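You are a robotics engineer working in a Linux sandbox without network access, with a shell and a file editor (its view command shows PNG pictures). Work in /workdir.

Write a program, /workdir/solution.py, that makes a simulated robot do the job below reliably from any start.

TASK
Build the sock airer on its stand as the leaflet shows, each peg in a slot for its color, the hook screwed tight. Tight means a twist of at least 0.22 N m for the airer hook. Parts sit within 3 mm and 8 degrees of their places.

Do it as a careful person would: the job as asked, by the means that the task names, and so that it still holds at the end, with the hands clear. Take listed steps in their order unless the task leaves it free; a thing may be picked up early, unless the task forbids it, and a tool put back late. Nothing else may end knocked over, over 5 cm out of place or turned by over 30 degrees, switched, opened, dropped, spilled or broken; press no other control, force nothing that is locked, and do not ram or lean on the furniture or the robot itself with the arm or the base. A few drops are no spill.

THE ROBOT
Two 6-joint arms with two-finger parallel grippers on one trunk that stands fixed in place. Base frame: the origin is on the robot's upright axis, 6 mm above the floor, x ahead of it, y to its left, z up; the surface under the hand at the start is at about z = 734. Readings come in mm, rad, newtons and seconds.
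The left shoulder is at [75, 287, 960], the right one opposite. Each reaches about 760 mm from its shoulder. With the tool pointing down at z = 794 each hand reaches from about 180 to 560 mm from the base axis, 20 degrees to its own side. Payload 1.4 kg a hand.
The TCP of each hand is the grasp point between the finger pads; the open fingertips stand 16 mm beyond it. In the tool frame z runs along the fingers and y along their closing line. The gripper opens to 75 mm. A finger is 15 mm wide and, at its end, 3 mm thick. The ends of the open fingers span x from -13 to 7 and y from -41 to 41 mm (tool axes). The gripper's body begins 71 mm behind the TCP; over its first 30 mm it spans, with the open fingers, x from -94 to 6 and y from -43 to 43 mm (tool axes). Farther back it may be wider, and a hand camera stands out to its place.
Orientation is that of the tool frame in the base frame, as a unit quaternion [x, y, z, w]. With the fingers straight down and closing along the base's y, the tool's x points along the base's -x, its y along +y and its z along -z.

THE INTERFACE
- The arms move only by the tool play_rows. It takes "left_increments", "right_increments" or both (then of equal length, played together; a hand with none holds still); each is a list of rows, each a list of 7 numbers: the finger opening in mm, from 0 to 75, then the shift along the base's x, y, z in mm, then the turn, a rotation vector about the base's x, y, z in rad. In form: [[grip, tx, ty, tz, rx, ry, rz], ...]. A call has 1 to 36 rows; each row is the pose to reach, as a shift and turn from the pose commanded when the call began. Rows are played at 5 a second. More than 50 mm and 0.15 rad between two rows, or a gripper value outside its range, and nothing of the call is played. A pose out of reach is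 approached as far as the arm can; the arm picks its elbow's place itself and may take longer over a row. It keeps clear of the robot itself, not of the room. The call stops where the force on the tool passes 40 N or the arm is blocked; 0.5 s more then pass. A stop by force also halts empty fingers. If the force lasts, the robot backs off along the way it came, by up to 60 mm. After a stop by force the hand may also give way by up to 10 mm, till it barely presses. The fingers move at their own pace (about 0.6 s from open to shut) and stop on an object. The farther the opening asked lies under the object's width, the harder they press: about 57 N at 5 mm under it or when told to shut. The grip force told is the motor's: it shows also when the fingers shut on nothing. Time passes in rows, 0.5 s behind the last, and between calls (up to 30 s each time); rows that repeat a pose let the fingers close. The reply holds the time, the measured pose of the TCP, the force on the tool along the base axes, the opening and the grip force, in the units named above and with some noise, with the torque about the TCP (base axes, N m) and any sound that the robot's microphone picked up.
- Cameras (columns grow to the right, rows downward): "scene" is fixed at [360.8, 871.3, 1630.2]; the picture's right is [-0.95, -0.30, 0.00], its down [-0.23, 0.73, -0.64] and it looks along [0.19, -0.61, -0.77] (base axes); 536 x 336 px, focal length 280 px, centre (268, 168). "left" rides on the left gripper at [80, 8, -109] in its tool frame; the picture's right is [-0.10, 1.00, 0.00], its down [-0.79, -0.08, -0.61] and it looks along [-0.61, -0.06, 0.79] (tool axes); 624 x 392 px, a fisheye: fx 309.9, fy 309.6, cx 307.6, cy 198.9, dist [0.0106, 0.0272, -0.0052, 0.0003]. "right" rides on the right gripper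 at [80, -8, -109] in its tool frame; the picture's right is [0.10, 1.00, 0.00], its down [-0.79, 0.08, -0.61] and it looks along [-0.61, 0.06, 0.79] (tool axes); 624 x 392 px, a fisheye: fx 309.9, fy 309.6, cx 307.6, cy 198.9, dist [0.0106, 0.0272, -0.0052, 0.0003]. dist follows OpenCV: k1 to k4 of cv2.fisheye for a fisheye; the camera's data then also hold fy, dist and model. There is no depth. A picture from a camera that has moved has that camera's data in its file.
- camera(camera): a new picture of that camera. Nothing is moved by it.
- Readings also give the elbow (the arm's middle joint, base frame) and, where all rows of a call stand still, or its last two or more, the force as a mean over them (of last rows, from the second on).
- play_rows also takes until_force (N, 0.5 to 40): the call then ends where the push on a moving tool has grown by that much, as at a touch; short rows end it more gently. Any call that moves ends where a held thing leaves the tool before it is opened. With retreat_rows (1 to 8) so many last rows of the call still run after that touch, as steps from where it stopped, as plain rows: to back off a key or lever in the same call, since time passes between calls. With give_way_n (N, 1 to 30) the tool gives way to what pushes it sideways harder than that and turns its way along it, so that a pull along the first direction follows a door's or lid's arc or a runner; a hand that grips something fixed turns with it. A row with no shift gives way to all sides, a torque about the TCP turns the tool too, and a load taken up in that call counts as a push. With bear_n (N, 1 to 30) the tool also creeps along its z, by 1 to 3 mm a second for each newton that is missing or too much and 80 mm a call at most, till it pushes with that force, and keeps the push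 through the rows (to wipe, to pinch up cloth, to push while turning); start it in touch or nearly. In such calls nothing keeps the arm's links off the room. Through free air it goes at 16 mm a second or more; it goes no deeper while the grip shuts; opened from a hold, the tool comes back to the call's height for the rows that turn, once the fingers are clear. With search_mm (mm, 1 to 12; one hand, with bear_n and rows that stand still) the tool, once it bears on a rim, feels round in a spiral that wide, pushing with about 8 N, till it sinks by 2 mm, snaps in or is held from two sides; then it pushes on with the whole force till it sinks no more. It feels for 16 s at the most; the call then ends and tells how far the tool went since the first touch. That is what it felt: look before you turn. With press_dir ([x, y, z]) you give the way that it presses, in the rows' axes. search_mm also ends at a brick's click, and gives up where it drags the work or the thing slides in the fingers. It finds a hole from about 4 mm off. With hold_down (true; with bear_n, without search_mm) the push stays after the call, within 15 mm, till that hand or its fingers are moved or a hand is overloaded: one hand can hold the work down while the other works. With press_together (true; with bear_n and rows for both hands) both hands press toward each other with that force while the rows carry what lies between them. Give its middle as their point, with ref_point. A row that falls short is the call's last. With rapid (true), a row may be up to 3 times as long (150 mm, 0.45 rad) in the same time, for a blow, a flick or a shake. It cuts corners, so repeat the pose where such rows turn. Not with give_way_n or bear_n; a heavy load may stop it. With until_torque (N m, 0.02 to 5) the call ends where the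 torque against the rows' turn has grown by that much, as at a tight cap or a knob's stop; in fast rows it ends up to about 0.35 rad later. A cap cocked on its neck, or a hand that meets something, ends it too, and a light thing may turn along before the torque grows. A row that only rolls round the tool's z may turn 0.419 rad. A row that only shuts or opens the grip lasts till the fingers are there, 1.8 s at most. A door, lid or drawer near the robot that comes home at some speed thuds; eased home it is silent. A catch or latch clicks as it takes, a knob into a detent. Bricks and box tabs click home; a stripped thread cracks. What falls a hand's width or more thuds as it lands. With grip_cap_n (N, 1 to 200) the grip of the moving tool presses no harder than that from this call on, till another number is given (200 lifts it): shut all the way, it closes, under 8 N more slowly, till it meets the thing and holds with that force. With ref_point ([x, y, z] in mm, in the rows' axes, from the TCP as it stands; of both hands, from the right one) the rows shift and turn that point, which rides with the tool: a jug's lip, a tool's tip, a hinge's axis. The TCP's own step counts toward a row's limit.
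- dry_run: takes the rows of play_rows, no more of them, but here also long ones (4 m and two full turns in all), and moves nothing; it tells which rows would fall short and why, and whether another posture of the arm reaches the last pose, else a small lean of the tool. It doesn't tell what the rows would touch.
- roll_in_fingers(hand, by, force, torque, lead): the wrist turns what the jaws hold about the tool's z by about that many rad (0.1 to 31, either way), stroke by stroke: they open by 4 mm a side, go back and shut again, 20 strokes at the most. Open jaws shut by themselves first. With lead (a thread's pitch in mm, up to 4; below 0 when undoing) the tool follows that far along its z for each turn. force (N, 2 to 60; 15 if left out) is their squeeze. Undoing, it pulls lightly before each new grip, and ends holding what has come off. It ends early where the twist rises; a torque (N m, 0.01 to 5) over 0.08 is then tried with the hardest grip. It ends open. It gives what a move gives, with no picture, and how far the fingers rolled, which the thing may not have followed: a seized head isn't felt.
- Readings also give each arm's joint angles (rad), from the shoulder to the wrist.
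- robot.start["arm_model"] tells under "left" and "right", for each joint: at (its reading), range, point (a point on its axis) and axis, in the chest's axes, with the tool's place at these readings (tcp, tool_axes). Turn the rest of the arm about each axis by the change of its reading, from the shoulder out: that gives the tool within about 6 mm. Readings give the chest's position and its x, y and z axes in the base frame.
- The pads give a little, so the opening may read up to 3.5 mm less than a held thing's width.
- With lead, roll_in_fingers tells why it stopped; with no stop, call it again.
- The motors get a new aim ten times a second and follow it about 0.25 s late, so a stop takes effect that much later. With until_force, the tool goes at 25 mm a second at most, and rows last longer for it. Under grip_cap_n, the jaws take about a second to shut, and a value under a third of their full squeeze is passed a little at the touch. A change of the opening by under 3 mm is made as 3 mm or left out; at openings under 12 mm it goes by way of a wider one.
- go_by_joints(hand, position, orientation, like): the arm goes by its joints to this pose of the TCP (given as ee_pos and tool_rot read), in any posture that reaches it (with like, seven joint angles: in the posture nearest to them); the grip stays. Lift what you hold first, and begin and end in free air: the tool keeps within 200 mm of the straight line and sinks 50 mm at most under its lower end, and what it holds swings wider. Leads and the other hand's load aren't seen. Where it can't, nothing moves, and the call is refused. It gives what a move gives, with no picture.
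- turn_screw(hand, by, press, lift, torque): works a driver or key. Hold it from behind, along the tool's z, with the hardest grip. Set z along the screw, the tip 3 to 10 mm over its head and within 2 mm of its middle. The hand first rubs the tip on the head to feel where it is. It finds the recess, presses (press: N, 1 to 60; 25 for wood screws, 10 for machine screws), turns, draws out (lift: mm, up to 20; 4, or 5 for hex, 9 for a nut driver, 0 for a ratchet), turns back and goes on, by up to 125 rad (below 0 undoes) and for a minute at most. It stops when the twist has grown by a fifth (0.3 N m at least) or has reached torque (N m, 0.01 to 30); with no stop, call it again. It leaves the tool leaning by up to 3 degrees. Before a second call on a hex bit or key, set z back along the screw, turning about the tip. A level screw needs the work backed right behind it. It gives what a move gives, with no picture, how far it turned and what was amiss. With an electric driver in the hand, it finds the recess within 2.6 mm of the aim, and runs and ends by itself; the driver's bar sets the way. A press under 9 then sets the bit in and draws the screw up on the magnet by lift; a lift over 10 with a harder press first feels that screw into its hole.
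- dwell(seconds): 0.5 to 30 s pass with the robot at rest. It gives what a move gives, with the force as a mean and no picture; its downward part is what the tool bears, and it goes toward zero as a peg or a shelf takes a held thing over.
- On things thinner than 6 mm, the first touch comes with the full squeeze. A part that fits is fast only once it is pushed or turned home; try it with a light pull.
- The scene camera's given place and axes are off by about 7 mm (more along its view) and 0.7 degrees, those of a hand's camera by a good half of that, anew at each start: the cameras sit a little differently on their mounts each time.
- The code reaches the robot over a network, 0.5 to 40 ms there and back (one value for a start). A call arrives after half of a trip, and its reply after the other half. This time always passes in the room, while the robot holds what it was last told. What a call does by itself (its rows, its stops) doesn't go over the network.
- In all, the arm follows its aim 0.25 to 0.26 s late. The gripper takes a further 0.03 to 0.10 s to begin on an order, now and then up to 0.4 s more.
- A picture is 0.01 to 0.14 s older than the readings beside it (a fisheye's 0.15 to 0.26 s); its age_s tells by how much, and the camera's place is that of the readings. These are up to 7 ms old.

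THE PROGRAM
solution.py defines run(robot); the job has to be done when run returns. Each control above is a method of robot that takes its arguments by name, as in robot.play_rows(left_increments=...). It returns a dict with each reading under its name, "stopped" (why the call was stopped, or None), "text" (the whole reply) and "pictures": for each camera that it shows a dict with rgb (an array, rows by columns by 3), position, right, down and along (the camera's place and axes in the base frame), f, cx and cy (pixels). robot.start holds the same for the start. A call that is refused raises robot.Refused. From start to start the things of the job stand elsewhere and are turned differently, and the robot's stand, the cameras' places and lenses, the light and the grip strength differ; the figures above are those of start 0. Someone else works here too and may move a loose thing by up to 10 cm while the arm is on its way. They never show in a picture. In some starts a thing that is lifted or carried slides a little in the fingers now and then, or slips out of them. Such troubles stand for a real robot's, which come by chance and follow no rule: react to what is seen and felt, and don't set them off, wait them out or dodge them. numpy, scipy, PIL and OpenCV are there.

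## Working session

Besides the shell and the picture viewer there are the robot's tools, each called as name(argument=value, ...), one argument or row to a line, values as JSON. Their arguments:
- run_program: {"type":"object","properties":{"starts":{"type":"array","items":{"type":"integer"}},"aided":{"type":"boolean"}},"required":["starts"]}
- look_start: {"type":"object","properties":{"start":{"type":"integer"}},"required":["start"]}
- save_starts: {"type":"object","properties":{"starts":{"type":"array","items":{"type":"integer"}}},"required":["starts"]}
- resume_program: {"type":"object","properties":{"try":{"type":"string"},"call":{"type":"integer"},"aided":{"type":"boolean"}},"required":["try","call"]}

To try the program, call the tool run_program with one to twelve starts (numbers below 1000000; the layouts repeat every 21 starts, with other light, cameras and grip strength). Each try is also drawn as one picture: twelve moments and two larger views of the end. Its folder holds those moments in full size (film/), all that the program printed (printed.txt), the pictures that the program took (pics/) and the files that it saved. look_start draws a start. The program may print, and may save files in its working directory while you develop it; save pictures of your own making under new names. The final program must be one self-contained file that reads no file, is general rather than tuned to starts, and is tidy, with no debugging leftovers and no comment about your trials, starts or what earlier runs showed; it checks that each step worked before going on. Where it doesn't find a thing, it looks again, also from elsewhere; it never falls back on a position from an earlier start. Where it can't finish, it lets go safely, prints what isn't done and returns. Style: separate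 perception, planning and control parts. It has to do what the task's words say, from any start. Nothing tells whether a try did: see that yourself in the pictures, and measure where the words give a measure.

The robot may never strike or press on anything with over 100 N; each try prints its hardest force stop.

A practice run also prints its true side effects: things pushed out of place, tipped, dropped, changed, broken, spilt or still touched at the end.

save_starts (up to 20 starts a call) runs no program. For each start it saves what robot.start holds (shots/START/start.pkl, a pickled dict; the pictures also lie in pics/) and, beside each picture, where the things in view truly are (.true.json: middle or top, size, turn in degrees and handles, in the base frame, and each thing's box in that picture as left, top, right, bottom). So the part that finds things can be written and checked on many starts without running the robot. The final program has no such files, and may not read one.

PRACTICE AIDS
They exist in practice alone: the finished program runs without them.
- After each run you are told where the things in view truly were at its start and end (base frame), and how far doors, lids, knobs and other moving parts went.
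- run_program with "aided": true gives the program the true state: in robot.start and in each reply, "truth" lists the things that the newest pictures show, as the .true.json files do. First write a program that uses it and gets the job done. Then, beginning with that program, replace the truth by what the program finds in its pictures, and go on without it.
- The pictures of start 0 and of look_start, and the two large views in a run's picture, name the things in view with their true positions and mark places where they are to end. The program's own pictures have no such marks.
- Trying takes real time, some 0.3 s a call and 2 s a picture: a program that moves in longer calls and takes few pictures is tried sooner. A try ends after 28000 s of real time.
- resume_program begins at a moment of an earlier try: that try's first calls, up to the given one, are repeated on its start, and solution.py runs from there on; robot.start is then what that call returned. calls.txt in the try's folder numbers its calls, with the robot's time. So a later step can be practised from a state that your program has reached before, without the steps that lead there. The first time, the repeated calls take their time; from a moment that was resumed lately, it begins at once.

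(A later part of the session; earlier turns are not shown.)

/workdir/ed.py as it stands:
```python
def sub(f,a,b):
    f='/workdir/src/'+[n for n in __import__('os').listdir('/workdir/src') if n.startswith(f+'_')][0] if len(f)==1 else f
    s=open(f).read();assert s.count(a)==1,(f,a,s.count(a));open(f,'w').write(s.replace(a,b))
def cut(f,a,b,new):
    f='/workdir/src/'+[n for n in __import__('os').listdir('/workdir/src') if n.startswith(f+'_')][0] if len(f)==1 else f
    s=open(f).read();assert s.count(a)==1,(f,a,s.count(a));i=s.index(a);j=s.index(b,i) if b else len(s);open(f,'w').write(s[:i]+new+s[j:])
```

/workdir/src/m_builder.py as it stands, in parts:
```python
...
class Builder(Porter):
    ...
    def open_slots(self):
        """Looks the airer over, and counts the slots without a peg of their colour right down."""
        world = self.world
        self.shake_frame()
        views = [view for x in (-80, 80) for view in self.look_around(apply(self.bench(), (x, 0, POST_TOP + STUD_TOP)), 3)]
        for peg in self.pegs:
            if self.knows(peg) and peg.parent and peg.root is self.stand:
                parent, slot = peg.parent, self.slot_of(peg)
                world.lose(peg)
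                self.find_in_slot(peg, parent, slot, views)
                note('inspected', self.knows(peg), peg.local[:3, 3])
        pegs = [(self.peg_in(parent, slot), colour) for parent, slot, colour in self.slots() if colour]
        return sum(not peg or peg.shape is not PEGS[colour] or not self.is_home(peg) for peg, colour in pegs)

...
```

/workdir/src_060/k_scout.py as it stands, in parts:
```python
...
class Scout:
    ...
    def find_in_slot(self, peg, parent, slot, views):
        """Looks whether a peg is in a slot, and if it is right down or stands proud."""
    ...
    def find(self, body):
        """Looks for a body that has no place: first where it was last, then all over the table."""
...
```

run_program(
  starts=[1044,1045,1046,1047,1048,1049,1050,1051,1052,1053],
)

```text
start 1044: the program ran to its end; ended at 2147 s after 1245 calls; force stops 0; side effects: none; picture: runs/061_start1044/film.png
truly, at the start (base frame, mm): airer spine middle [578.0, -7.0, 767.0], turned 106.0 degrees; cross bar middle [389.0, 77.0, 751.0], turned -101.0 degrees; cross bar middle [446.0, 391.0, 751.0], turned -16.0 degrees; cross bar middle [492.0, 490.0, 751.0], turned 178.0 degrees; cover strip middle [546.0, -287.0, 750.0], turned 78.0 degrees; red hanging peg middle [440.0, -307.0, 786.0], turned -93.0 degrees; red hanging peg middle [349.0, -251.0, 786.0], turned -93.0 degrees; yellow hanging peg middle [305.0, -198.0, 786.0], turned -93.0 degrees; yellow hanging peg middle [300.0, -299.0, 786.0], turned -93.0 degrees; yellow hanging peg middle [344.0, -352.0, 786.0], turned -93.0 degrees; yellow hanging peg middle [399.0, -203.0, 786.0], turned -93.0 degrees; yellow hanging peg middle [393.0, -304.0, 786.0], turned -93.0 degrees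; yellow hanging peg middle [437.0, -357.0, 786.0], turned -93.0 degrees; blue hanging peg middle [303.0, -248.0, 786.0], turned -93.0 degrees; blue hanging peg middle [297.0, -349.0, 786.0], turned -93.0 degrees; blue hanging peg middle [352.0, -200.0, 786.0], turned -93.0 degrees
truly, at the end (base frame, mm): airer spine middle [469.0, 42.0, 838.0], turned 87.0 degrees; cross bar middle [474.0, 136.0, 834.0], turned -3.0 degrees; cross bar middle [465.0, -52.0, 834.0], turned -3.0 degrees; cross bar middle [469.0, 42.0, 834.0], turned 176.0 degrees; cover strip middle [469.0, 42.0, 845.0], turned 87.0 degrees; red hanging peg middle [463.0, -96.0, 807.0], turned -94.0 degrees; red hanging peg middle [475.0, 181.0, 807.0], turned -93.0 degrees; yellow hanging peg middle [526.0, 38.0, 819.0], turned -4.0 degrees; yellow hanging peg middle [531.0, 134.0, 819.0], turned -3.0 degrees; yellow hanging peg middle [410.0, -49.0, 819.0], turned 177.0 degrees; yellow hanging peg middle [418.0, 139.0, 819.0], turned -3.0 degrees; yellow hanging peg middle [413.0, 46.0, 818.0], turned -3.0 degrees; yellow hanging peg middle [522.0, -55.0, 819.0], turned -3.0 degrees; blue hanging peg middle [576.0, 35.0, 819.0], turned -5.0 degrees; blue hanging peg middle [573.0, -58.0, 819.0], turned -4.0 degrees; blue hanging peg middle [582.0, 130.0, 819.0], turned -3.0 degrees
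Done: looking round
Done: clearing the site
Done: the spine on the stand
Trying again: the cross bar slipped out of the fingers
Done: the cross bars
Done: the cover strip
Done: the hook screwed tight
Done: the yellow pegs
Done: the blue pegs
Done: the red pegs
Done: every peg seen in its slot
Done: straightening the cross bars where a hand gets at them

start 1045: the program ran to its end; ended at 1569 s after 730 calls; force stops 0; side effects: none; picture: runs/061_start1045/film.png
truly, at the start (base frame, mm): airer spine middle [576.0, 228.0, 768.0], turned 175.0 degrees; cross bar middle [632.0, 325.0, 751.0], turned -6.0 degrees; cross bar middle [596.0, 403.0, 751.0], turned -2.0 degrees; cross bar middle [624.0, 557.0, 751.0], turned -17.0 degrees; cover strip middle [643.0, -210.0, 751.0], turned -99.0 degrees; red hanging peg middle [546.0, -296.0, 787.0], turned -95.0 degrees; red hanging peg middle [455.0, -236.0, 787.0], turned -95.0 degrees; yellow hanging peg middle [412.0, -180.0, 787.0], turned -95.0 degrees; yellow hanging peg middle [402.0, -283.0, 787.0], turned -95.0 degrees; yellow hanging peg middle [445.0, -339.0, 787.0], turned -95.0 degrees; yellow hanging peg middle [507.0, -188.0, 787.0], turned -95.0 degrees; yellow hanging peg middle [498.0, -292.0, 787.0], turned -95.0 degrees; yellow hanging peg middle [541.0, -348.0, 787.0], turned -95.0 degrees; blue hanging peg middle [407.0, -231.0, 787.0], turned -95.0 degrees; blue hanging peg middle [397.0, -335.0, 787.0], turned -95.0 degrees; blue hanging peg middle [459.0, -184.0, 787.0], turned -95.0 degrees
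truly, at the end (base frame, mm): airer spine middle [586.0, 53.0, 840.0], turned 84.0 degrees; cross bar middle [576.0, -44.0, 837.0], turned -6.0 degrees; cross bar middle [585.0, 53.0, 837.0], turned -6.0 degrees; cross bar middle [596.0, 148.0, 837.0], turned -5.0 degrees; cover strip middle [622.0, -290.0, 751.0], turned -106.0 degrees; red hanging peg middle [546.0, -296.0, 787.0], turned -95.0 degrees; red hanging peg middle [455.0, -236.0, 787.0], turned -95.0 degrees; yellow hanging peg middle [412.0, -180.0, 787.0], turned -95.0 degrees; yellow hanging peg middle [402.0, -283.0, 787.0], turned -95.0 degrees; yellow hanging peg middle [445.0, -339.0, 787.0], turned -95.0 degrees; yellow hanging peg middle [507.0, -188.0, 787.0], turned -95.0 degrees; yellow hanging peg middle [498.0, -292.0, 787.0], turned -95.0 degrees; yellow hanging peg middle [541.0, -348.0, 787.0], turned -95.0 degrees; blue hanging peg middle [407.0, -231.0, 787.0], turned -95.0 degrees; blue hanging peg middle [397.0, -335.0, 787.0], turned -95.0 degrees; blue hanging peg middle [459.0, -184.0, 787.0], turned -95.0 degrees
Done: looking round
Done: clearing the site
Done: the spine on the stand
Done: the cross bars
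Not done, as the cover strip is not to be found: the cover strip, the hook screwed tight, the yellow pegs, the blue pegs, the red pegs, every peg seen in its slot, straightening the cross bars where a hand gets at them

start 1046: the program ran to its end; ended at 2095 s after 1150 calls; force stops 0; side effects: none; picture: runs/061_start1046/film.png
truly, at the start (base frame, mm): airer spine middle [578.0, 288.0, 762.0], turned -82.0 degrees; cross bar middle [370.0, 443.0, 744.0], turned -1.0 degrees; cross bar middle [473.0, 574.0, 744.0], turned -155.0 degrees; cross bar middle [486.0, 693.0, 744.0], turned -8.0 degrees; cover strip middle [601.0, -23.0, 743.0], turned 140.0 degrees; red hanging peg middle [468.0, -92.0, 781.0], turned -86.0 degrees; red hanging peg middle [366.0, -47.0, 781.0], turned -86.0 degrees; yellow hanging peg middle [312.0, 3.0, 781.0], turned -86.0 degrees; yellow hanging peg middle [320.0, -104.0, 781.0], turned -86.0 degrees; yellow hanging peg middle [374.0, -153.0, 781.0], turned -86.0 degrees; yellow hanging peg middle [411.0, 10.0, 781.0], turned -86.0 degrees; yellow hanging peg middle [419.0, -96.0, 781.0], turned -86.0 degrees; yellow hanging peg middle [472.0, -145.0, 781.0], turned -86.0 degrees; blue hanging peg middle [316.0, -50.0, 781.0], turned -86.0 degrees; blue hanging peg middle [325.0, -157.0, 781.0], turned -86.0 degrees; blue hanging peg middle [361.0, 7.0, 781.0], turned -86.0 degrees
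truly, at the end (base frame, mm): airer spine middle [447.0, 259.0, 836.0], turned 94.0 degrees; cross bar middle [447.0, 259.0, 832.0], turned 4.0 degrees; cross bar middle [439.0, 357.0, 832.0], turned -178.0 degrees; cross bar middle [455.0, 160.0, 832.0], turned 5.0 degrees; cover strip middle [447.0, 258.0, 843.0], turned 94.0 degrees; red hanging peg middle [436.0, 403.0, 804.0], turned -85.0 degrees; red hanging peg middle [459.0, 113.0, 804.0], turned -86.0 degrees; yellow hanging peg middle [387.0, 255.0, 816.0], turned 3.0 degrees; yellow hanging peg middle [514.0, 166.0, 816.0], turned 4.0 degrees; yellow hanging peg middle [498.0, 360.0, 816.0], turned 2.0 degrees; yellow hanging peg middle [506.0, 263.0, 816.0], turned 3.0 degrees; yellow hanging peg middle [380.0, 354.0, 815.0], turned 2.0 degrees; yellow hanging peg middle [396.0, 157.0, 817.0], turned 5.0 degrees; blue hanging peg middle [560.0, 266.0, 816.0], turned 4.0 degrees; blue hanging peg middle [568.0, 170.0, 816.0], turned 4.0 degrees; blue hanging peg middle [334.0, 251.0, 816.0], turned 3.0 degrees
Done: looking round
Done: clearing the site
Done: the spine on the stand
Done: the cross bars
Done: the cover strip
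Done: the hook screwed tight
Done: the yellow pegs
Done: the blue pegs
Done: the red pegs
Not done, as 2 of the slots lack their peg: every peg seen in its slot, straightening the cross bars where a hand gets at them

start 1047: the program ran to its end; ended at 2462 s after 1307 calls; force stops 0; side effects: none; picture: runs/061_start1047/film.png
truly, at the start (base frame, mm): airer spine middle [475.0, 361.0, 768.0], turned -1.0 degrees; cross bar middle [475.0, 407.0, 750.0], turned -2.0 degrees; cross bar middle [509.0, 489.0, 750.0], turned -15.0 degrees; cross bar middle [496.0, 239.0, 750.0], turned 23.0 degrees; cover strip middle [591.0, 26.0, 749.0], turned -88.0 degrees; red hanging peg middle [467.0, -242.0, 788.0], turned -92.0 degrees; red hanging peg middle [367.0, -184.0, 788.0], turned -92.0 degrees; yellow hanging peg middle [319.0, -127.0, 788.0], turned -92.0 degrees; yellow hanging peg middle [315.0, -237.0, 788.0], turned -92.0 degrees; yellow hanging peg middle [363.0, -293.0, 788.0], turned -92.0 degrees; yellow hanging peg middle [420.0, -131.0, 788.0], turned -92.0 degrees; yellow hanging peg middle [416.0, -240.0, 788.0], turned -92.0 degrees; yellow hanging peg middle [465.0, -297.0, 788.0], turned -92.0 degrees; blue hanging peg middle [317.0, -182.0, 788.0], turned -92.0 degrees; blue hanging peg middle [313.0, -291.0, 788.0], turned -92.0 degrees; blue hanging peg middle [369.0, -129.0, 788.0], turned -92.0 degrees
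truly, at the end (base frame, mm): airer spine middle [484.0, 109.0, 844.0], turned -92.0 degrees; cross bar middle [486.0, 211.0, 840.0], turned -2.0 degrees; cross bar middle [481.0, 8.0, 840.0], turned -1.0 degrees; cross bar middle [483.0, 109.0, 840.0], turned -2.0 degrees; cover strip middle [483.0, 110.0, 851.0], turned -92.0 degrees; red hanging peg middle [479.0, -40.0, 811.0], turned -92.0 degrees; red hanging peg middle [488.0, 258.0, 811.0], turned -91.0 degrees; yellow hanging peg middle [543.0, 107.0, 823.0], turned -2.0 degrees; yellow hanging peg middle [547.0, 209.0, 823.0], turned -2.0 degrees; yellow hanging peg middle [420.0, 9.0, 823.0], turned 1.0 degrees; yellow hanging peg middle [542.0, 6.0, 824.0], turned -180.0 degrees; yellow hanging peg middle [422.0, 111.0, 823.0], turned 179.0 degrees; yellow hanging peg middle [426.0, 213.0, 823.0], turned 178.0 degrees; blue hanging peg middle [599.0, 105.0, 823.0], turned -1.0 degrees; blue hanging peg middle [364.0, 10.0, 823.0], turned 179.0 degrees; blue hanging peg middle [603.0, 207.0, 823.0], turned -2.0 degrees
Done: looking round
Trying again: the cover strip slipped out of the fingers
Done: clearing the site
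Done: the spine on the stand
Done: the cross bars
Done: the cover strip
Done: the hook screwed tight
Done: the yellow pegs
Done: the blue pegs
Done: the red pegs
Done: every peg seen in its slot
Done: straightening the cross bars where a hand gets at them

start 1048: the program ran to its end; ended at 2077 s after 1208 calls; force stops 0; side effects: none; picture: runs/061_start1048/film.png
truly, at the start (base frame, mm): airer spine middle [526.0, 247.0, 767.0], turned -8.0 degrees; cross bar middle [509.0, 332.0, 749.0], turned 5.0 degrees; cross bar middle [565.0, 166.0, 749.0], turned 178.0 degrees; cross bar middle [509.0, 486.0, 749.0], turned -18.0 degrees; cover strip middle [655.0, -293.0, 748.0], turned 169.0 degrees; red hanging peg middle [491.0, -335.0, 787.0], turned -93.0 degrees; red hanging peg middle [392.0, -275.0, 787.0], turned -93.0 degrees; yellow hanging peg middle [343.0, -217.0, 787.0], turned -93.0 degrees; yellow hanging peg middle [338.0, -328.0, 787.0], turned -93.0 degrees; yellow hanging peg middle [386.0, -386.0, 787.0], turned -93.0 degrees; yellow hanging peg middle [445.0, -222.0, 787.0], turned -93.0 degrees; yellow hanging peg middle [440.0, -333.0, 787.0], turned -93.0 degrees; yellow hanging peg middle [489.0, -391.0, 787.0], turned -93.0 degrees; blue hanging peg middle [340.0, -273.0, 787.0], turned -93.0 degrees; blue hanging peg middle [335.0, -383.0, 787.0], turned -93.0 degrees; blue hanging peg middle [394.0, -220.0, 787.0], turned -93.0 degrees
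truly, at the end (base frame, mm): airer spine middle [511.0, 17.0, 844.0], turned -93.0 degrees; cross bar middle [512.0, 18.0, 840.0], turned -4.0 degrees; cross bar middle [506.0, -85.0, 840.0], turned 177.0 degrees; cross bar middle [518.0, 120.0, 840.0], turned -2.0 degrees; cover strip middle [511.0, 18.0, 852.0], turned -93.0 degrees; red hanging peg middle [502.0, -133.0, 811.0], turned -93.0 degrees; red hanging peg middle [520.0, 169.0, 811.0], turned 87.0 degrees; yellow hanging peg middle [579.0, 117.0, 823.0], turned -3.0 degrees; yellow hanging peg middle [567.0, -88.0, 823.0], turned -2.0 degrees; yellow hanging peg middle [456.0, 122.0, 824.0], turned -2.0 degrees; yellow hanging peg middle [573.0, 13.0, 823.0], turned -3.0 degrees; yellow hanging peg middle [444.0, -82.0, 823.0], turned -3.0 degrees; yellow hanging peg middle [450.0, 22.0, 823.0], turned -3.0 degrees; blue hanging peg middle [629.0, 9.0, 823.0], turned -3.0 degrees; blue hanging peg middle [636.0, 115.0, 823.0], turned 179.0 degrees; blue hanging peg middle [623.0, -91.0, 823.0], turned 178.0 degrees
Done: looking round
Done: clearing the site
Done: the spine on the stand
Done: the cross bars
Done: the cover strip
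Done: the hook screwed tight
Done: the yellow pegs
Done: the blue pegs
Done: the red pegs
Done: every peg seen in its slot
Done: straightening the cross bars where a hand gets at them

start 1049: the program ran to its end; ended at 2080 s after 1179 calls; force stops 0; side effects: none; picture: runs/061_start1049/film.png
truly, at the start (base frame, mm): airer spine middle [468.0, 291.0, 772.0], turned -179.0 degrees; cross bar middle [575.0, 362.0, 756.0], turned -2.0 degrees; cross bar middle [525.0, 454.0, 756.0], turned -8.0 degrees; cross bar middle [589.0, 531.0, 756.0], turned 166.0 degrees; cover strip middle [575.0, -134.0, 755.0], turned 111.0 degrees; red hanging peg middle [413.0, -277.0, 791.0], turned -96.0 degrees; red hanging peg middle [323.0, -216.0, 791.0], turned -96.0 degrees; yellow hanging peg middle [281.0, -160.0, 791.0], turned -96.0 degrees; yellow hanging peg middle [271.0, -263.0, 791.0], turned -96.0 degrees; yellow hanging peg middle [313.0, -319.0, 791.0], turned -96.0 degrees; yellow hanging peg middle [375.0, -170.0, 791.0], turned -96.0 degrees; yellow hanging peg middle [365.0, -272.0, 791.0], turned -96.0 degrees; yellow hanging peg middle [408.0, -328.0, 791.0], turned -96.0 degrees; blue hanging peg middle [276.0, -212.0, 791.0], turned -96.0 degrees; blue hanging peg middle [266.0, -314.0, 791.0], turned -96.0 degrees; blue hanging peg middle [328.0, -165.0, 791.0], turned -96.0 degrees
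truly, at the end (base frame, mm): airer spine middle [455.0, 71.0, 844.0], turned 85.0 degrees; cross bar middle [464.0, 166.0, 840.0], turned -6.0 degrees; cross bar middle [455.0, 71.0, 840.0], turned -6.0 degrees; cross bar middle [447.0, -24.0, 840.0], turned 176.0 degrees; cover strip middle [455.0, 71.0, 851.0], turned 85.0 degrees; red hanging peg middle [443.0, -69.0, 813.0], turned -94.0 degrees; red hanging peg middle [468.0, 211.0, 813.0], turned -95.0 degrees; yellow hanging peg middle [512.0, 66.0, 824.0], turned -5.0 degrees; yellow hanging peg middle [390.0, -19.0, 825.0], turned 176.0 degrees; yellow hanging peg middle [398.0, 77.0, 824.0], turned 176.0 degrees; yellow hanging peg middle [522.0, 160.0, 825.0], turned -6.0 degrees; yellow hanging peg middle [408.0, 172.0, 824.0], turned -6.0 degrees; yellow hanging peg middle [505.0, -28.0, 824.0], turned -4.0 degrees; blue hanging peg middle [338.0, -16.0, 824.0], turned -5.0 degrees; blue hanging peg middle [355.0, 178.0, 825.0], turned -6.0 degrees; blue hanging peg middle [565.0, 61.0, 824.0], turned -5.0 degrees
Done: looking round
Trying again: the cover strip is not where it was
Done: clearing the site
Done: the spine on the stand
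Trying again: the cross bar slipped out of the fingers
Done: the cross bars
Done: the cover strip
Done: the hook screwed tight
Done: the yellow pegs
Done: the blue pegs
Done: the red pegs
Done: every peg seen in its slot
Done: straightening the cross bars where a hand gets at them

start 1050: the program ran to its end; ended at 2383 s after 1367 calls; force stops 0; side effects: none; picture: runs/061_start1050/film.png
truly, at the start (base frame, mm): airer spine middle [574.0, 265.0, 758.0], turned -25.0 degrees; cross bar middle [584.0, 619.0, 740.0], turned -18.0 degrees; cross bar middle [648.0, 400.0, 740.0], turned 9.0 degrees; cross bar middle [593.0, 510.0, 740.0], turned 5.0 degrees; cover strip middle [648.0, 19.0, 739.0], turned -120.0 degrees; red hanging peg middle [446.0, -176.0, 777.0], turned -96.0 degrees; yellow hanging peg middle [402.0, -117.0, 777.0], turned -96.0 degrees; yellow hanging peg middle [391.0, -224.0, 777.0], turned -96.0 degrees; yellow hanging peg middle [435.0, -282.0, 777.0], turned -96.0 degrees; yellow hanging peg middle [501.0, -127.0, 777.0], turned -96.0 degrees; yellow hanging peg middle [490.0, -234.0, 777.0], turned -96.0 degrees; yellow hanging peg middle [533.0, -293.0, 777.0], turned -96.0 degrees; blue hanging peg middle [396.0, -170.0, 777.0], turned -96.0 degrees; blue hanging peg middle [385.0, -277.0, 777.0], turned -96.0 degrees; blue hanging peg middle [451.0, -122.0, 777.0], turned -96.0 degrees; blue hanging peg middle [440.0, -229.0, 777.0], turned -96.0 degrees
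truly, at the end (base frame, mm): airer spine middle [581.0, 111.0, 832.0], turned 83.0 degrees; cross bar middle [569.0, 12.0, 829.0], turned -6.0 degrees; cross bar middle [592.0, 210.0, 829.0], turned -7.0 degrees; cross bar middle [580.0, 111.0, 829.0], turned -7.0 degrees; cover strip middle [582.0, 111.0, 840.0], turned -97.0 degrees; red hanging peg middle [598.0, 257.0, 800.0], turned -96.0 degrees; red hanging peg middle [564.0, -35.0, 800.0], turned -93.0 degrees; yellow hanging peg middle [651.0, 202.0, 812.0], turned -7.0 degrees; yellow hanging peg middle [639.0, 105.0, 812.0], turned -7.0 degrees; yellow hanging peg middle [510.0, 18.0, 812.0], turned 176.0 degrees; yellow hanging peg middle [534.0, 217.0, 812.0], turned -8.0 degrees; yellow hanging peg middle [521.0, 118.0, 812.0], turned 176.0 degrees; yellow hanging peg middle [628.0, 6.0, 812.0], turned 173.0 degrees; blue hanging peg middle [694.0, 98.0, 812.0], turned -7.0 degrees; blue hanging peg middle [455.0, 24.0, 812.0], turned 176.0 degrees; blue hanging peg middle [467.0, 125.0, 812.0], turned -6.0 degrees
Done: looking round
Done: clearing the site
Done: the spine on the stand
Done: the cross bars
Done: the cover strip
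Done: the hook screwed tight
Done: the yellow pegs
Leaving a slot for later: no hand gets the peg to its place
Leaving a slot for later: no hand gets the peg to its place
Done: the blue pegs
Done: the red pegs
Done: every peg seen in its slot
Trying again: stopped in row 1 (left hand): the held thing left the tool; the commanded pose is now the measured one
Done: straightening the cross bars where a hand gets at them

start 1051: the program ran to its end; ended at 2078 s after 1142 calls; force stops 0; side effects: none; picture: runs/061_start1051/film.png
truly, at the start (base frame, mm): airer spine middle [566.0, 324.0, 755.0], turned -1.0 degrees; cross bar middle [481.0, 219.0, 737.0], turned 11.0 degrees; cross bar middle [559.0, 590.0, 737.0], turned -30.0 degrees; cross bar middle [596.0, 436.0, 737.0], turned 168.0 degrees; cover strip middle [585.0, -79.0, 736.0], turned 89.0 degrees; red hanging peg middle [451.0, -277.0, 774.0], turned -96.0 degrees; red hanging peg middle [359.0, -213.0, 774.0], turned -96.0 degrees; yellow hanging peg middle [316.0, -155.0, 774.0], turned -96.0 degrees; yellow hanging peg middle [304.0, -260.0, 774.0], turned -96.0 degrees; yellow hanging peg middle [347.0, -319.0, 774.0], turned -96.0 degrees; yellow hanging peg middle [414.0, -166.0, 774.0], turned -96.0 degrees; yellow hanging peg middle [402.0, -271.0, 774.0], turned -96.0 degrees; yellow hanging peg middle [445.0, -330.0, 774.0], turned -96.0 degrees; blue hanging peg middle [310.0, -207.0, 774.0], turned -96.0 degrees; blue hanging peg middle [298.0, -313.0, 774.0], turned -96.0 degrees; blue hanging peg middle [365.0, -160.0, 774.0], turned -96.0 degrees
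truly, at the end (base frame, mm): airer spine middle [496.0, 72.0, 829.0], turned -97.0 degrees; cross bar middle [509.0, 171.0, 825.0], turned 172.0 degrees; cross bar middle [485.0, -25.0, 825.0], turned -7.0 degrees; cross bar middle [496.0, 73.0, 825.0], turned 173.0 degrees; cover strip middle [496.0, 73.0, 836.0], turned 83.0 degrees; red hanging peg middle [479.0, -72.0, 797.0], turned -95.0 degrees; red hanging peg middle [514.0, 217.0, 797.0], turned -96.0 degrees; yellow hanging peg middle [556.0, 65.0, 809.0], turned -8.0 degrees; yellow hanging peg middle [568.0, 162.0, 809.0], turned -8.0 degrees; yellow hanging peg middle [426.0, -18.0, 808.0], turned 174.0 degrees; yellow hanging peg middle [544.0, -33.0, 809.0], turned 174.0 degrees; yellow hanging peg middle [437.0, 80.0, 809.0], turned 175.0 degrees; yellow hanging peg middle [450.0, 178.0, 809.0], turned -7.0 degrees; blue hanging peg middle [609.0, 58.0, 809.0], turned -7.0 degrees; blue hanging peg middle [384.0, 87.0, 809.0], turned 175.0 degrees; blue hanging peg middle [598.0, -39.0, 808.0], turned 174.0 degrees
Done: looking round
Done: clearing the site
Done: the spine on the stand
Done: the cross bars
Done: the cover strip
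Done: the hook screwed tight
Done: the yellow pegs
Done: the blue pegs
Done: the red pegs
Done: every peg seen in its slot
Done: straightening the cross bars where a hand gets at them

start 1052: the program ran to its end; ended at 1763 s after 992 calls; force stops 0; side effects: none; picture: runs/061_start1052/film.png
truly, at the start (base frame, mm): airer spine middle [392.0, 339.0, 757.0], turned -15.0 degrees; cross bar middle [425.0, 442.0, 741.0], turned 0.0 degrees; cross bar middle [531.0, 505.0, 741.0], turned -174.0 degrees; cross bar middle [502.0, 675.0, 741.0], turned 33.0 degrees; cover strip middle [736.0, -73.0, 740.0], turned 8.0 degrees; red hanging peg middle [444.0, -194.0, 776.0], turned -87.0 degrees; red hanging peg middle [346.0, -148.0, 776.0], turned -87.0 degrees; yellow hanging peg middle [295.0, -98.0, 776.0], turned -87.0 degrees; yellow hanging peg middle [301.0, -202.0, 776.0], turned -87.0 degrees; yellow hanging peg middle [351.0, -251.0, 776.0], turned -87.0 degrees; yellow hanging peg middle [391.0, -94.0, 776.0], turned -87.0 degrees; yellow hanging peg middle [396.0, -197.0, 776.0], turned -87.0 degrees; yellow hanging peg middle [447.0, -246.0, 776.0], turned -87.0 degrees; blue hanging peg middle [298.0, -150.0, 776.0], turned -87.0 degrees; blue hanging peg middle [303.0, -253.0, 776.0], turned -87.0 degrees; blue hanging peg middle [343.0, -96.0, 776.0], turned -87.0 degrees
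truly, at the end (base frame, mm): airer spine middle [434.0, 157.0, 829.0], turned -88.0 degrees; cross bar middle [434.0, 157.0, 826.0], turned 2.0 degrees; cross bar middle [439.0, 61.0, 826.0], turned -177.0 degrees; cross bar middle [431.0, 252.0, 826.0], turned 3.0 degrees; cover strip middle [434.0, 157.0, 836.0], turned 92.0 degrees; red hanging peg middle [428.0, 298.0, 798.0], turned -86.0 degrees; red hanging peg middle [440.0, 16.0, 798.0], turned -87.0 degrees; yellow hanging peg middle [491.0, 159.0, 810.0], turned 2.0 degrees; yellow hanging peg middle [496.0, 64.0, 810.0], turned 3.0 degrees; yellow hanging peg middle [372.0, 249.0, 811.0], turned 3.0 degrees; yellow hanging peg middle [488.0, 256.0, 810.0], turned 3.0 degrees; yellow hanging peg middle [377.0, 155.0, 810.0], turned 2.0 degrees; yellow hanging peg middle [381.0, 58.0, 810.0], turned 2.0 degrees; blue hanging peg middle [544.0, 161.0, 810.0], turned 2.0 degrees; blue hanging peg middle [329.0, 55.0, 810.0], turned -177.0 degrees; blue hanging peg middle [541.0, 259.0, 810.0], turned 3.0 degrees
Done: looking round
Done: clearing the site
Done: the spine on the stand
Done: the cross bars
Done: the cover strip
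Done: the hook screwed tight
Done: the yellow pegs
Done: the blue pegs
Done: the red pegs
Done: every peg seen in its slot
Done: straightening the cross bars where a hand gets at them

start 1053: the program ran to its end; ended at 147 s after 63 calls; force stops 0; side effects: none; picture: runs/061_start1053/film.png
truly, at the start (base frame, mm): airer spine middle [178.0, 646.0, 766.0], turned -173.0 degrees; cross bar middle [42.0, 712.0, 749.0], turned 43.0 degrees; cross bar middle [-3.0, 787.0, 749.0], turned 50.0 degrees; cross bar middle [-97.0, 899.0, 749.0], turned 17.0 degrees; cover strip middle [493.0, 300.0, 748.0], turned 125.0 degrees; red hanging peg middle [472.0, 239.0, 786.0], turned -48.0 degrees; red hanging peg middle [361.0, 211.0, 786.0], turned -48.0 degrees; yellow hanging peg middle [287.0, 218.0, 786.0], turned -48.0 degrees; yellow hanging peg middle [360.0, 137.0, 786.0], turned -48.0 degrees; yellow hanging peg middle [434.0, 131.0, 786.0], turned -48.0 degrees; yellow hanging peg middle [362.0, 286.0, 786.0], turned -48.0 degrees; yellow hanging peg middle [435.0, 205.0, 786.0], turned -48.0 degrees; yellow hanging peg middle [508.0, 199.0, 786.0], turned -48.0 degrees; blue hanging peg middle [324.0, 178.0, 786.0], turned -48.0 degrees; blue hanging peg middle [397.0, 97.0, 786.0], turned -48.0 degrees; blue hanging peg middle [324.0, 252.0, 786.0], turned -48.0 degrees
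truly, at the end (base frame, mm): airer spine middle [178.0, 646.0, 766.0], turned -173.0 degrees; cross bar middle [42.0, 712.0, 749.0], turned 43.0 degrees; cross bar middle [-3.0, 787.0, 749.0], turned 50.0 degrees; cross bar middle [-97.0, 899.0, 749.0], turned 17.0 degrees; cover strip middle [493.0, 300.0, 748.0], turned 125.0 degrees; red hanging peg middle [472.0, 239.0, 786.0], turned -48.0 degrees; red hanging peg middle [361.0, 211.0, 786.0], turned -48.0 degrees; yellow hanging peg middle [287.0, 218.0, 786.0], turned -48.0 degrees; yellow hanging peg middle [360.0, 137.0, 786.0], turned -48.0 degrees; yellow hanging peg middle [434.0, 131.0, 786.0], turned -48.0 degrees; yellow hanging peg middle [362.0, 286.0, 786.0], turned -48.0 degrees; yellow hanging peg middle [435.0, 205.0, 786.0], turned -48.0 degrees; yellow hanging peg middle [508.0, 199.0, 786.0], turned -48.0 degrees; blue hanging peg middle [324.0, 178.0, 786.0], turned -48.0 degrees; blue hanging peg middle [397.0, 97.0, 786.0], turned -48.0 degrees; blue hanging peg middle [324.0, 252.0, 786.0], turned -48.0 degrees
Not done, as the stand is so near that the robot's trunk is in the airer's way: looking round, clearing the site, the spine on the stand, the cross bars, the cover strip, the hook screwed tight, the yellow pegs, the blue pegs, the red pegs, every peg seen in its slot, straightening the cross bars where a hand gets at them
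```

```bash
cd /workdir; cat pm.py; ls runs/061_start1046/pics/*.png | tail -14 | sed 's/.*\///' | tr '\n' ' '; python3 pm.py 3 520 061_start1046 1130 1150
```

```text
# pm.py cols width RUN_startK from to [step]  (camera calls in range) -> v/m.png
import sys,cv2,numpy as np,glob,os
cols,w,run,a,b=int(sys.argv[1]),int(sys.argv[2]),sys.argv[3],int(sys.argv[4]),int(sys.argv[5]);step=int(sys.argv[6]) if len(sys.argv)>6 else 1
calls=[(int(l.split()[0]),l.split()[1]) for l in open(f'runs/{run}/calls.txt') if 'camera' in l]
pics=sorted([p for p in glob.glob(f'runs/{run}/pics/*.png') if not os.path.basename(p).startswith('000_')],key=lambda p:int(os.path.basename(p).split('_')[0]))
print(len(calls),len(pics))
ims=[]
for (c,t),p in [x for x in zip(calls,pics) if a<=x[0][0]<=b][::step]:
    im=cv2.imread(p);im=cv2.resize(im,(w,w*im.shape[0]//im.shape[1]),interpolation=cv2.INTER_AREA if w<624 else cv2.INTER_CUBIC)
    cv2.putText(im,f'{c} {t}s {os.path.basename(p)[:-4]}',(5,15),0,0.5,(0,0,255),2);ims.append(im)
while len(ims)%cols: ims.append(ims[0]*0)
cv2.imwrite('v/m.png',np.vstack([np.hstack(ims[i:i+cols]) for i in range(0,len(ims),cols)]))
921_left.png 925_left.png 927_left.png 929_left.png 947_left.png 949_left.png 953_left.png 961_left.png 963_left.png 966_left.png 988_left.png 990_left.png 995_left.png 999_left.png 253 253
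```

View /workdir/v/m.png

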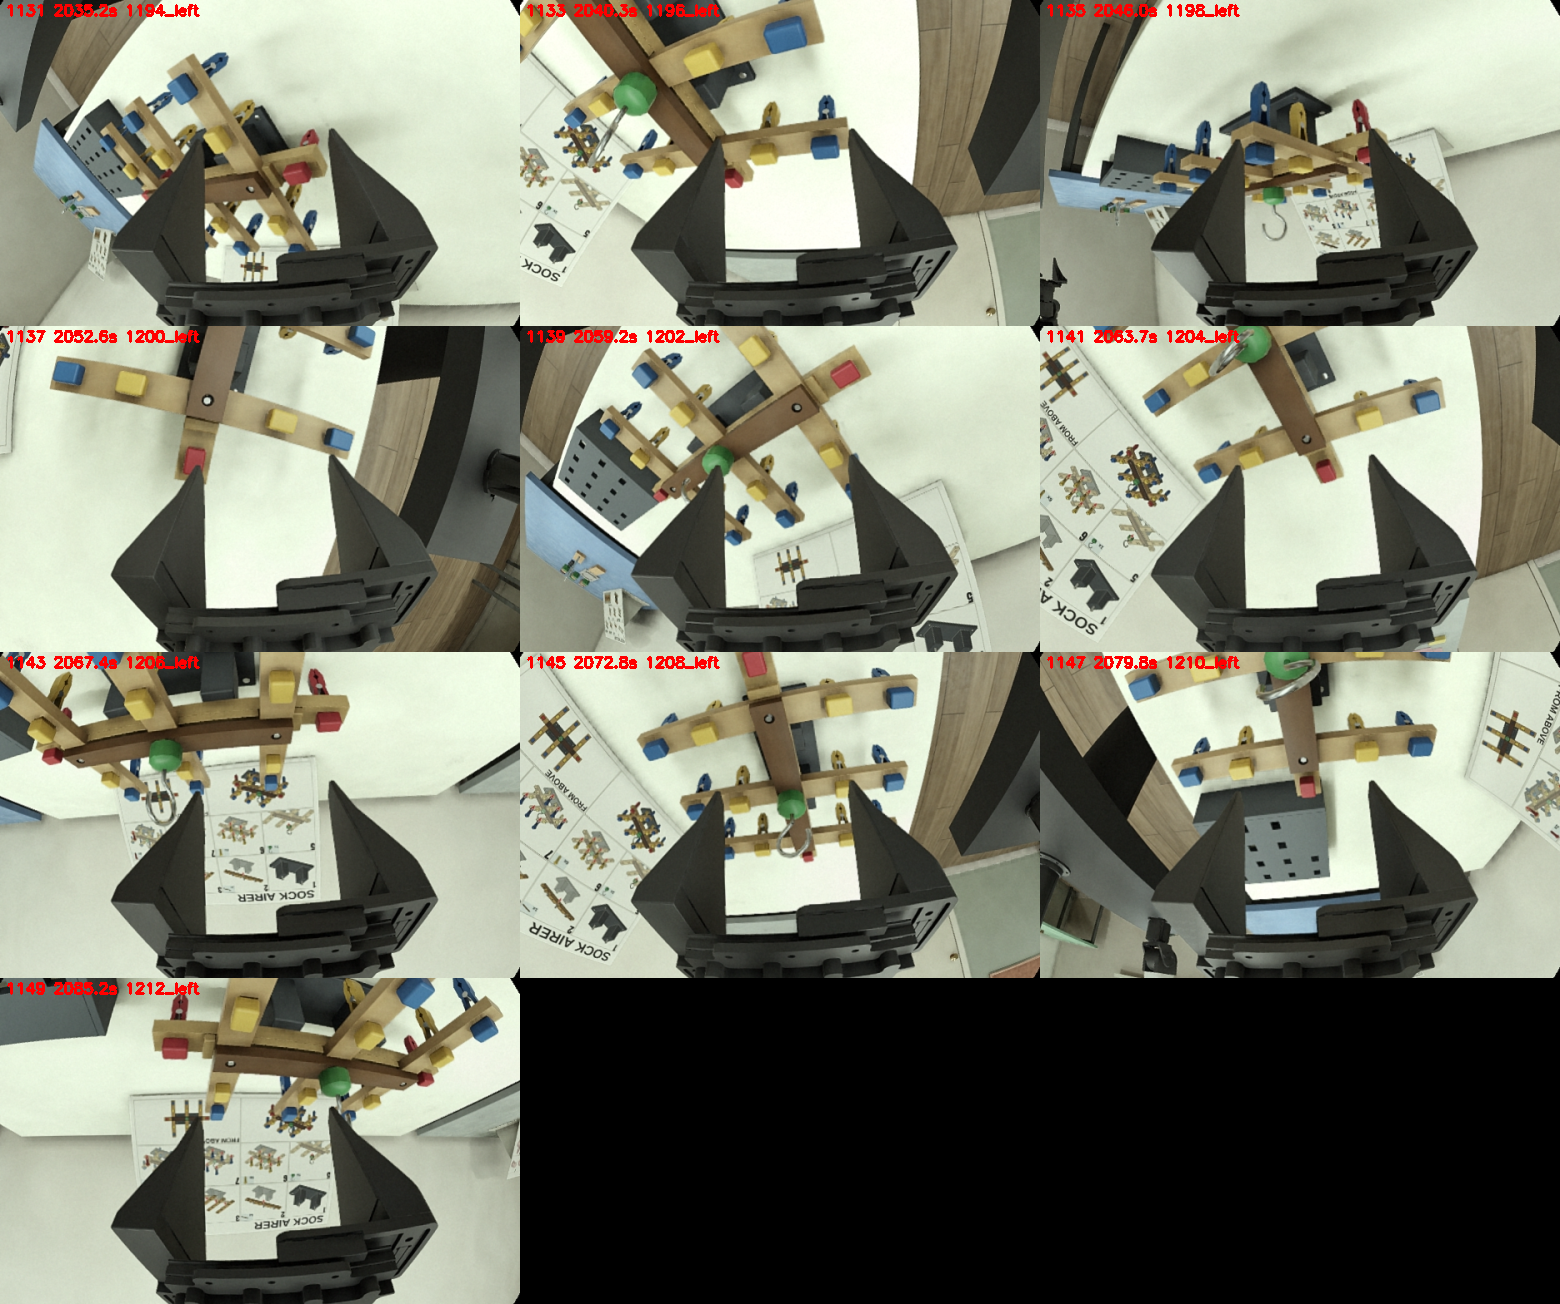

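```bash
cd /workdir && python3 - <<'E'
from ed import *
sub('m','''                self.find_in_slot(peg, parent, slot, views)
''','''                self.find_in_slot(peg, parent, slot, views)
                with contextlib.suppress(Stuck):
                    self.find(peg)
''')
E
grep camera runs/061_start1045/calls.txt | awk '{printf "%s ",$1}' | cut -c1-900; python3 pm.py 5 312 061_start1045 66 330 2
```

```text
1 2 5 7 9 11 13 16 18 20 22 24 26 28 30 32 34 36 39 41 43 45 47 50 52 54 56 58 61 63 65 68 84 87 90 94 98 107 109 118 121 123 125 127 129 139 141 145 147 151 153 155 157 159 163 165 167 169 171 173 175 177 180 182 184 186 188 190 192 196 199 201 203 205 207 209 212 214 216 218 220 222 224 228 232 243 246 248 250 252 254 258 262 264 266 268 270 272 276 278 280 282 284 286 288 290 293 295 297 299 301 303 305 307 310 312 314 316 318 320 323 325 327 329 331 333 337 339 341 345 347 349 351 353 355 359 361 365 367 369 372 374 378 380 382 384 386 388 390 392 395 397 399 401 403 405 407 410 412 416 418 420 423 425 427 429 431 433 436 438 440 442 444 446 448 452 454 458 460 462 465 470 474 476 484 487 491 497 506 508 510 512 533 541 544 547 553 562 564 566 584 591 594 596 599 602 604 606 612 615 617 623 630 632 634 644 647 650 652 654 656 658 660 662 666 668 670 672 674 676 678 681 683 685 687 68
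253 253
```

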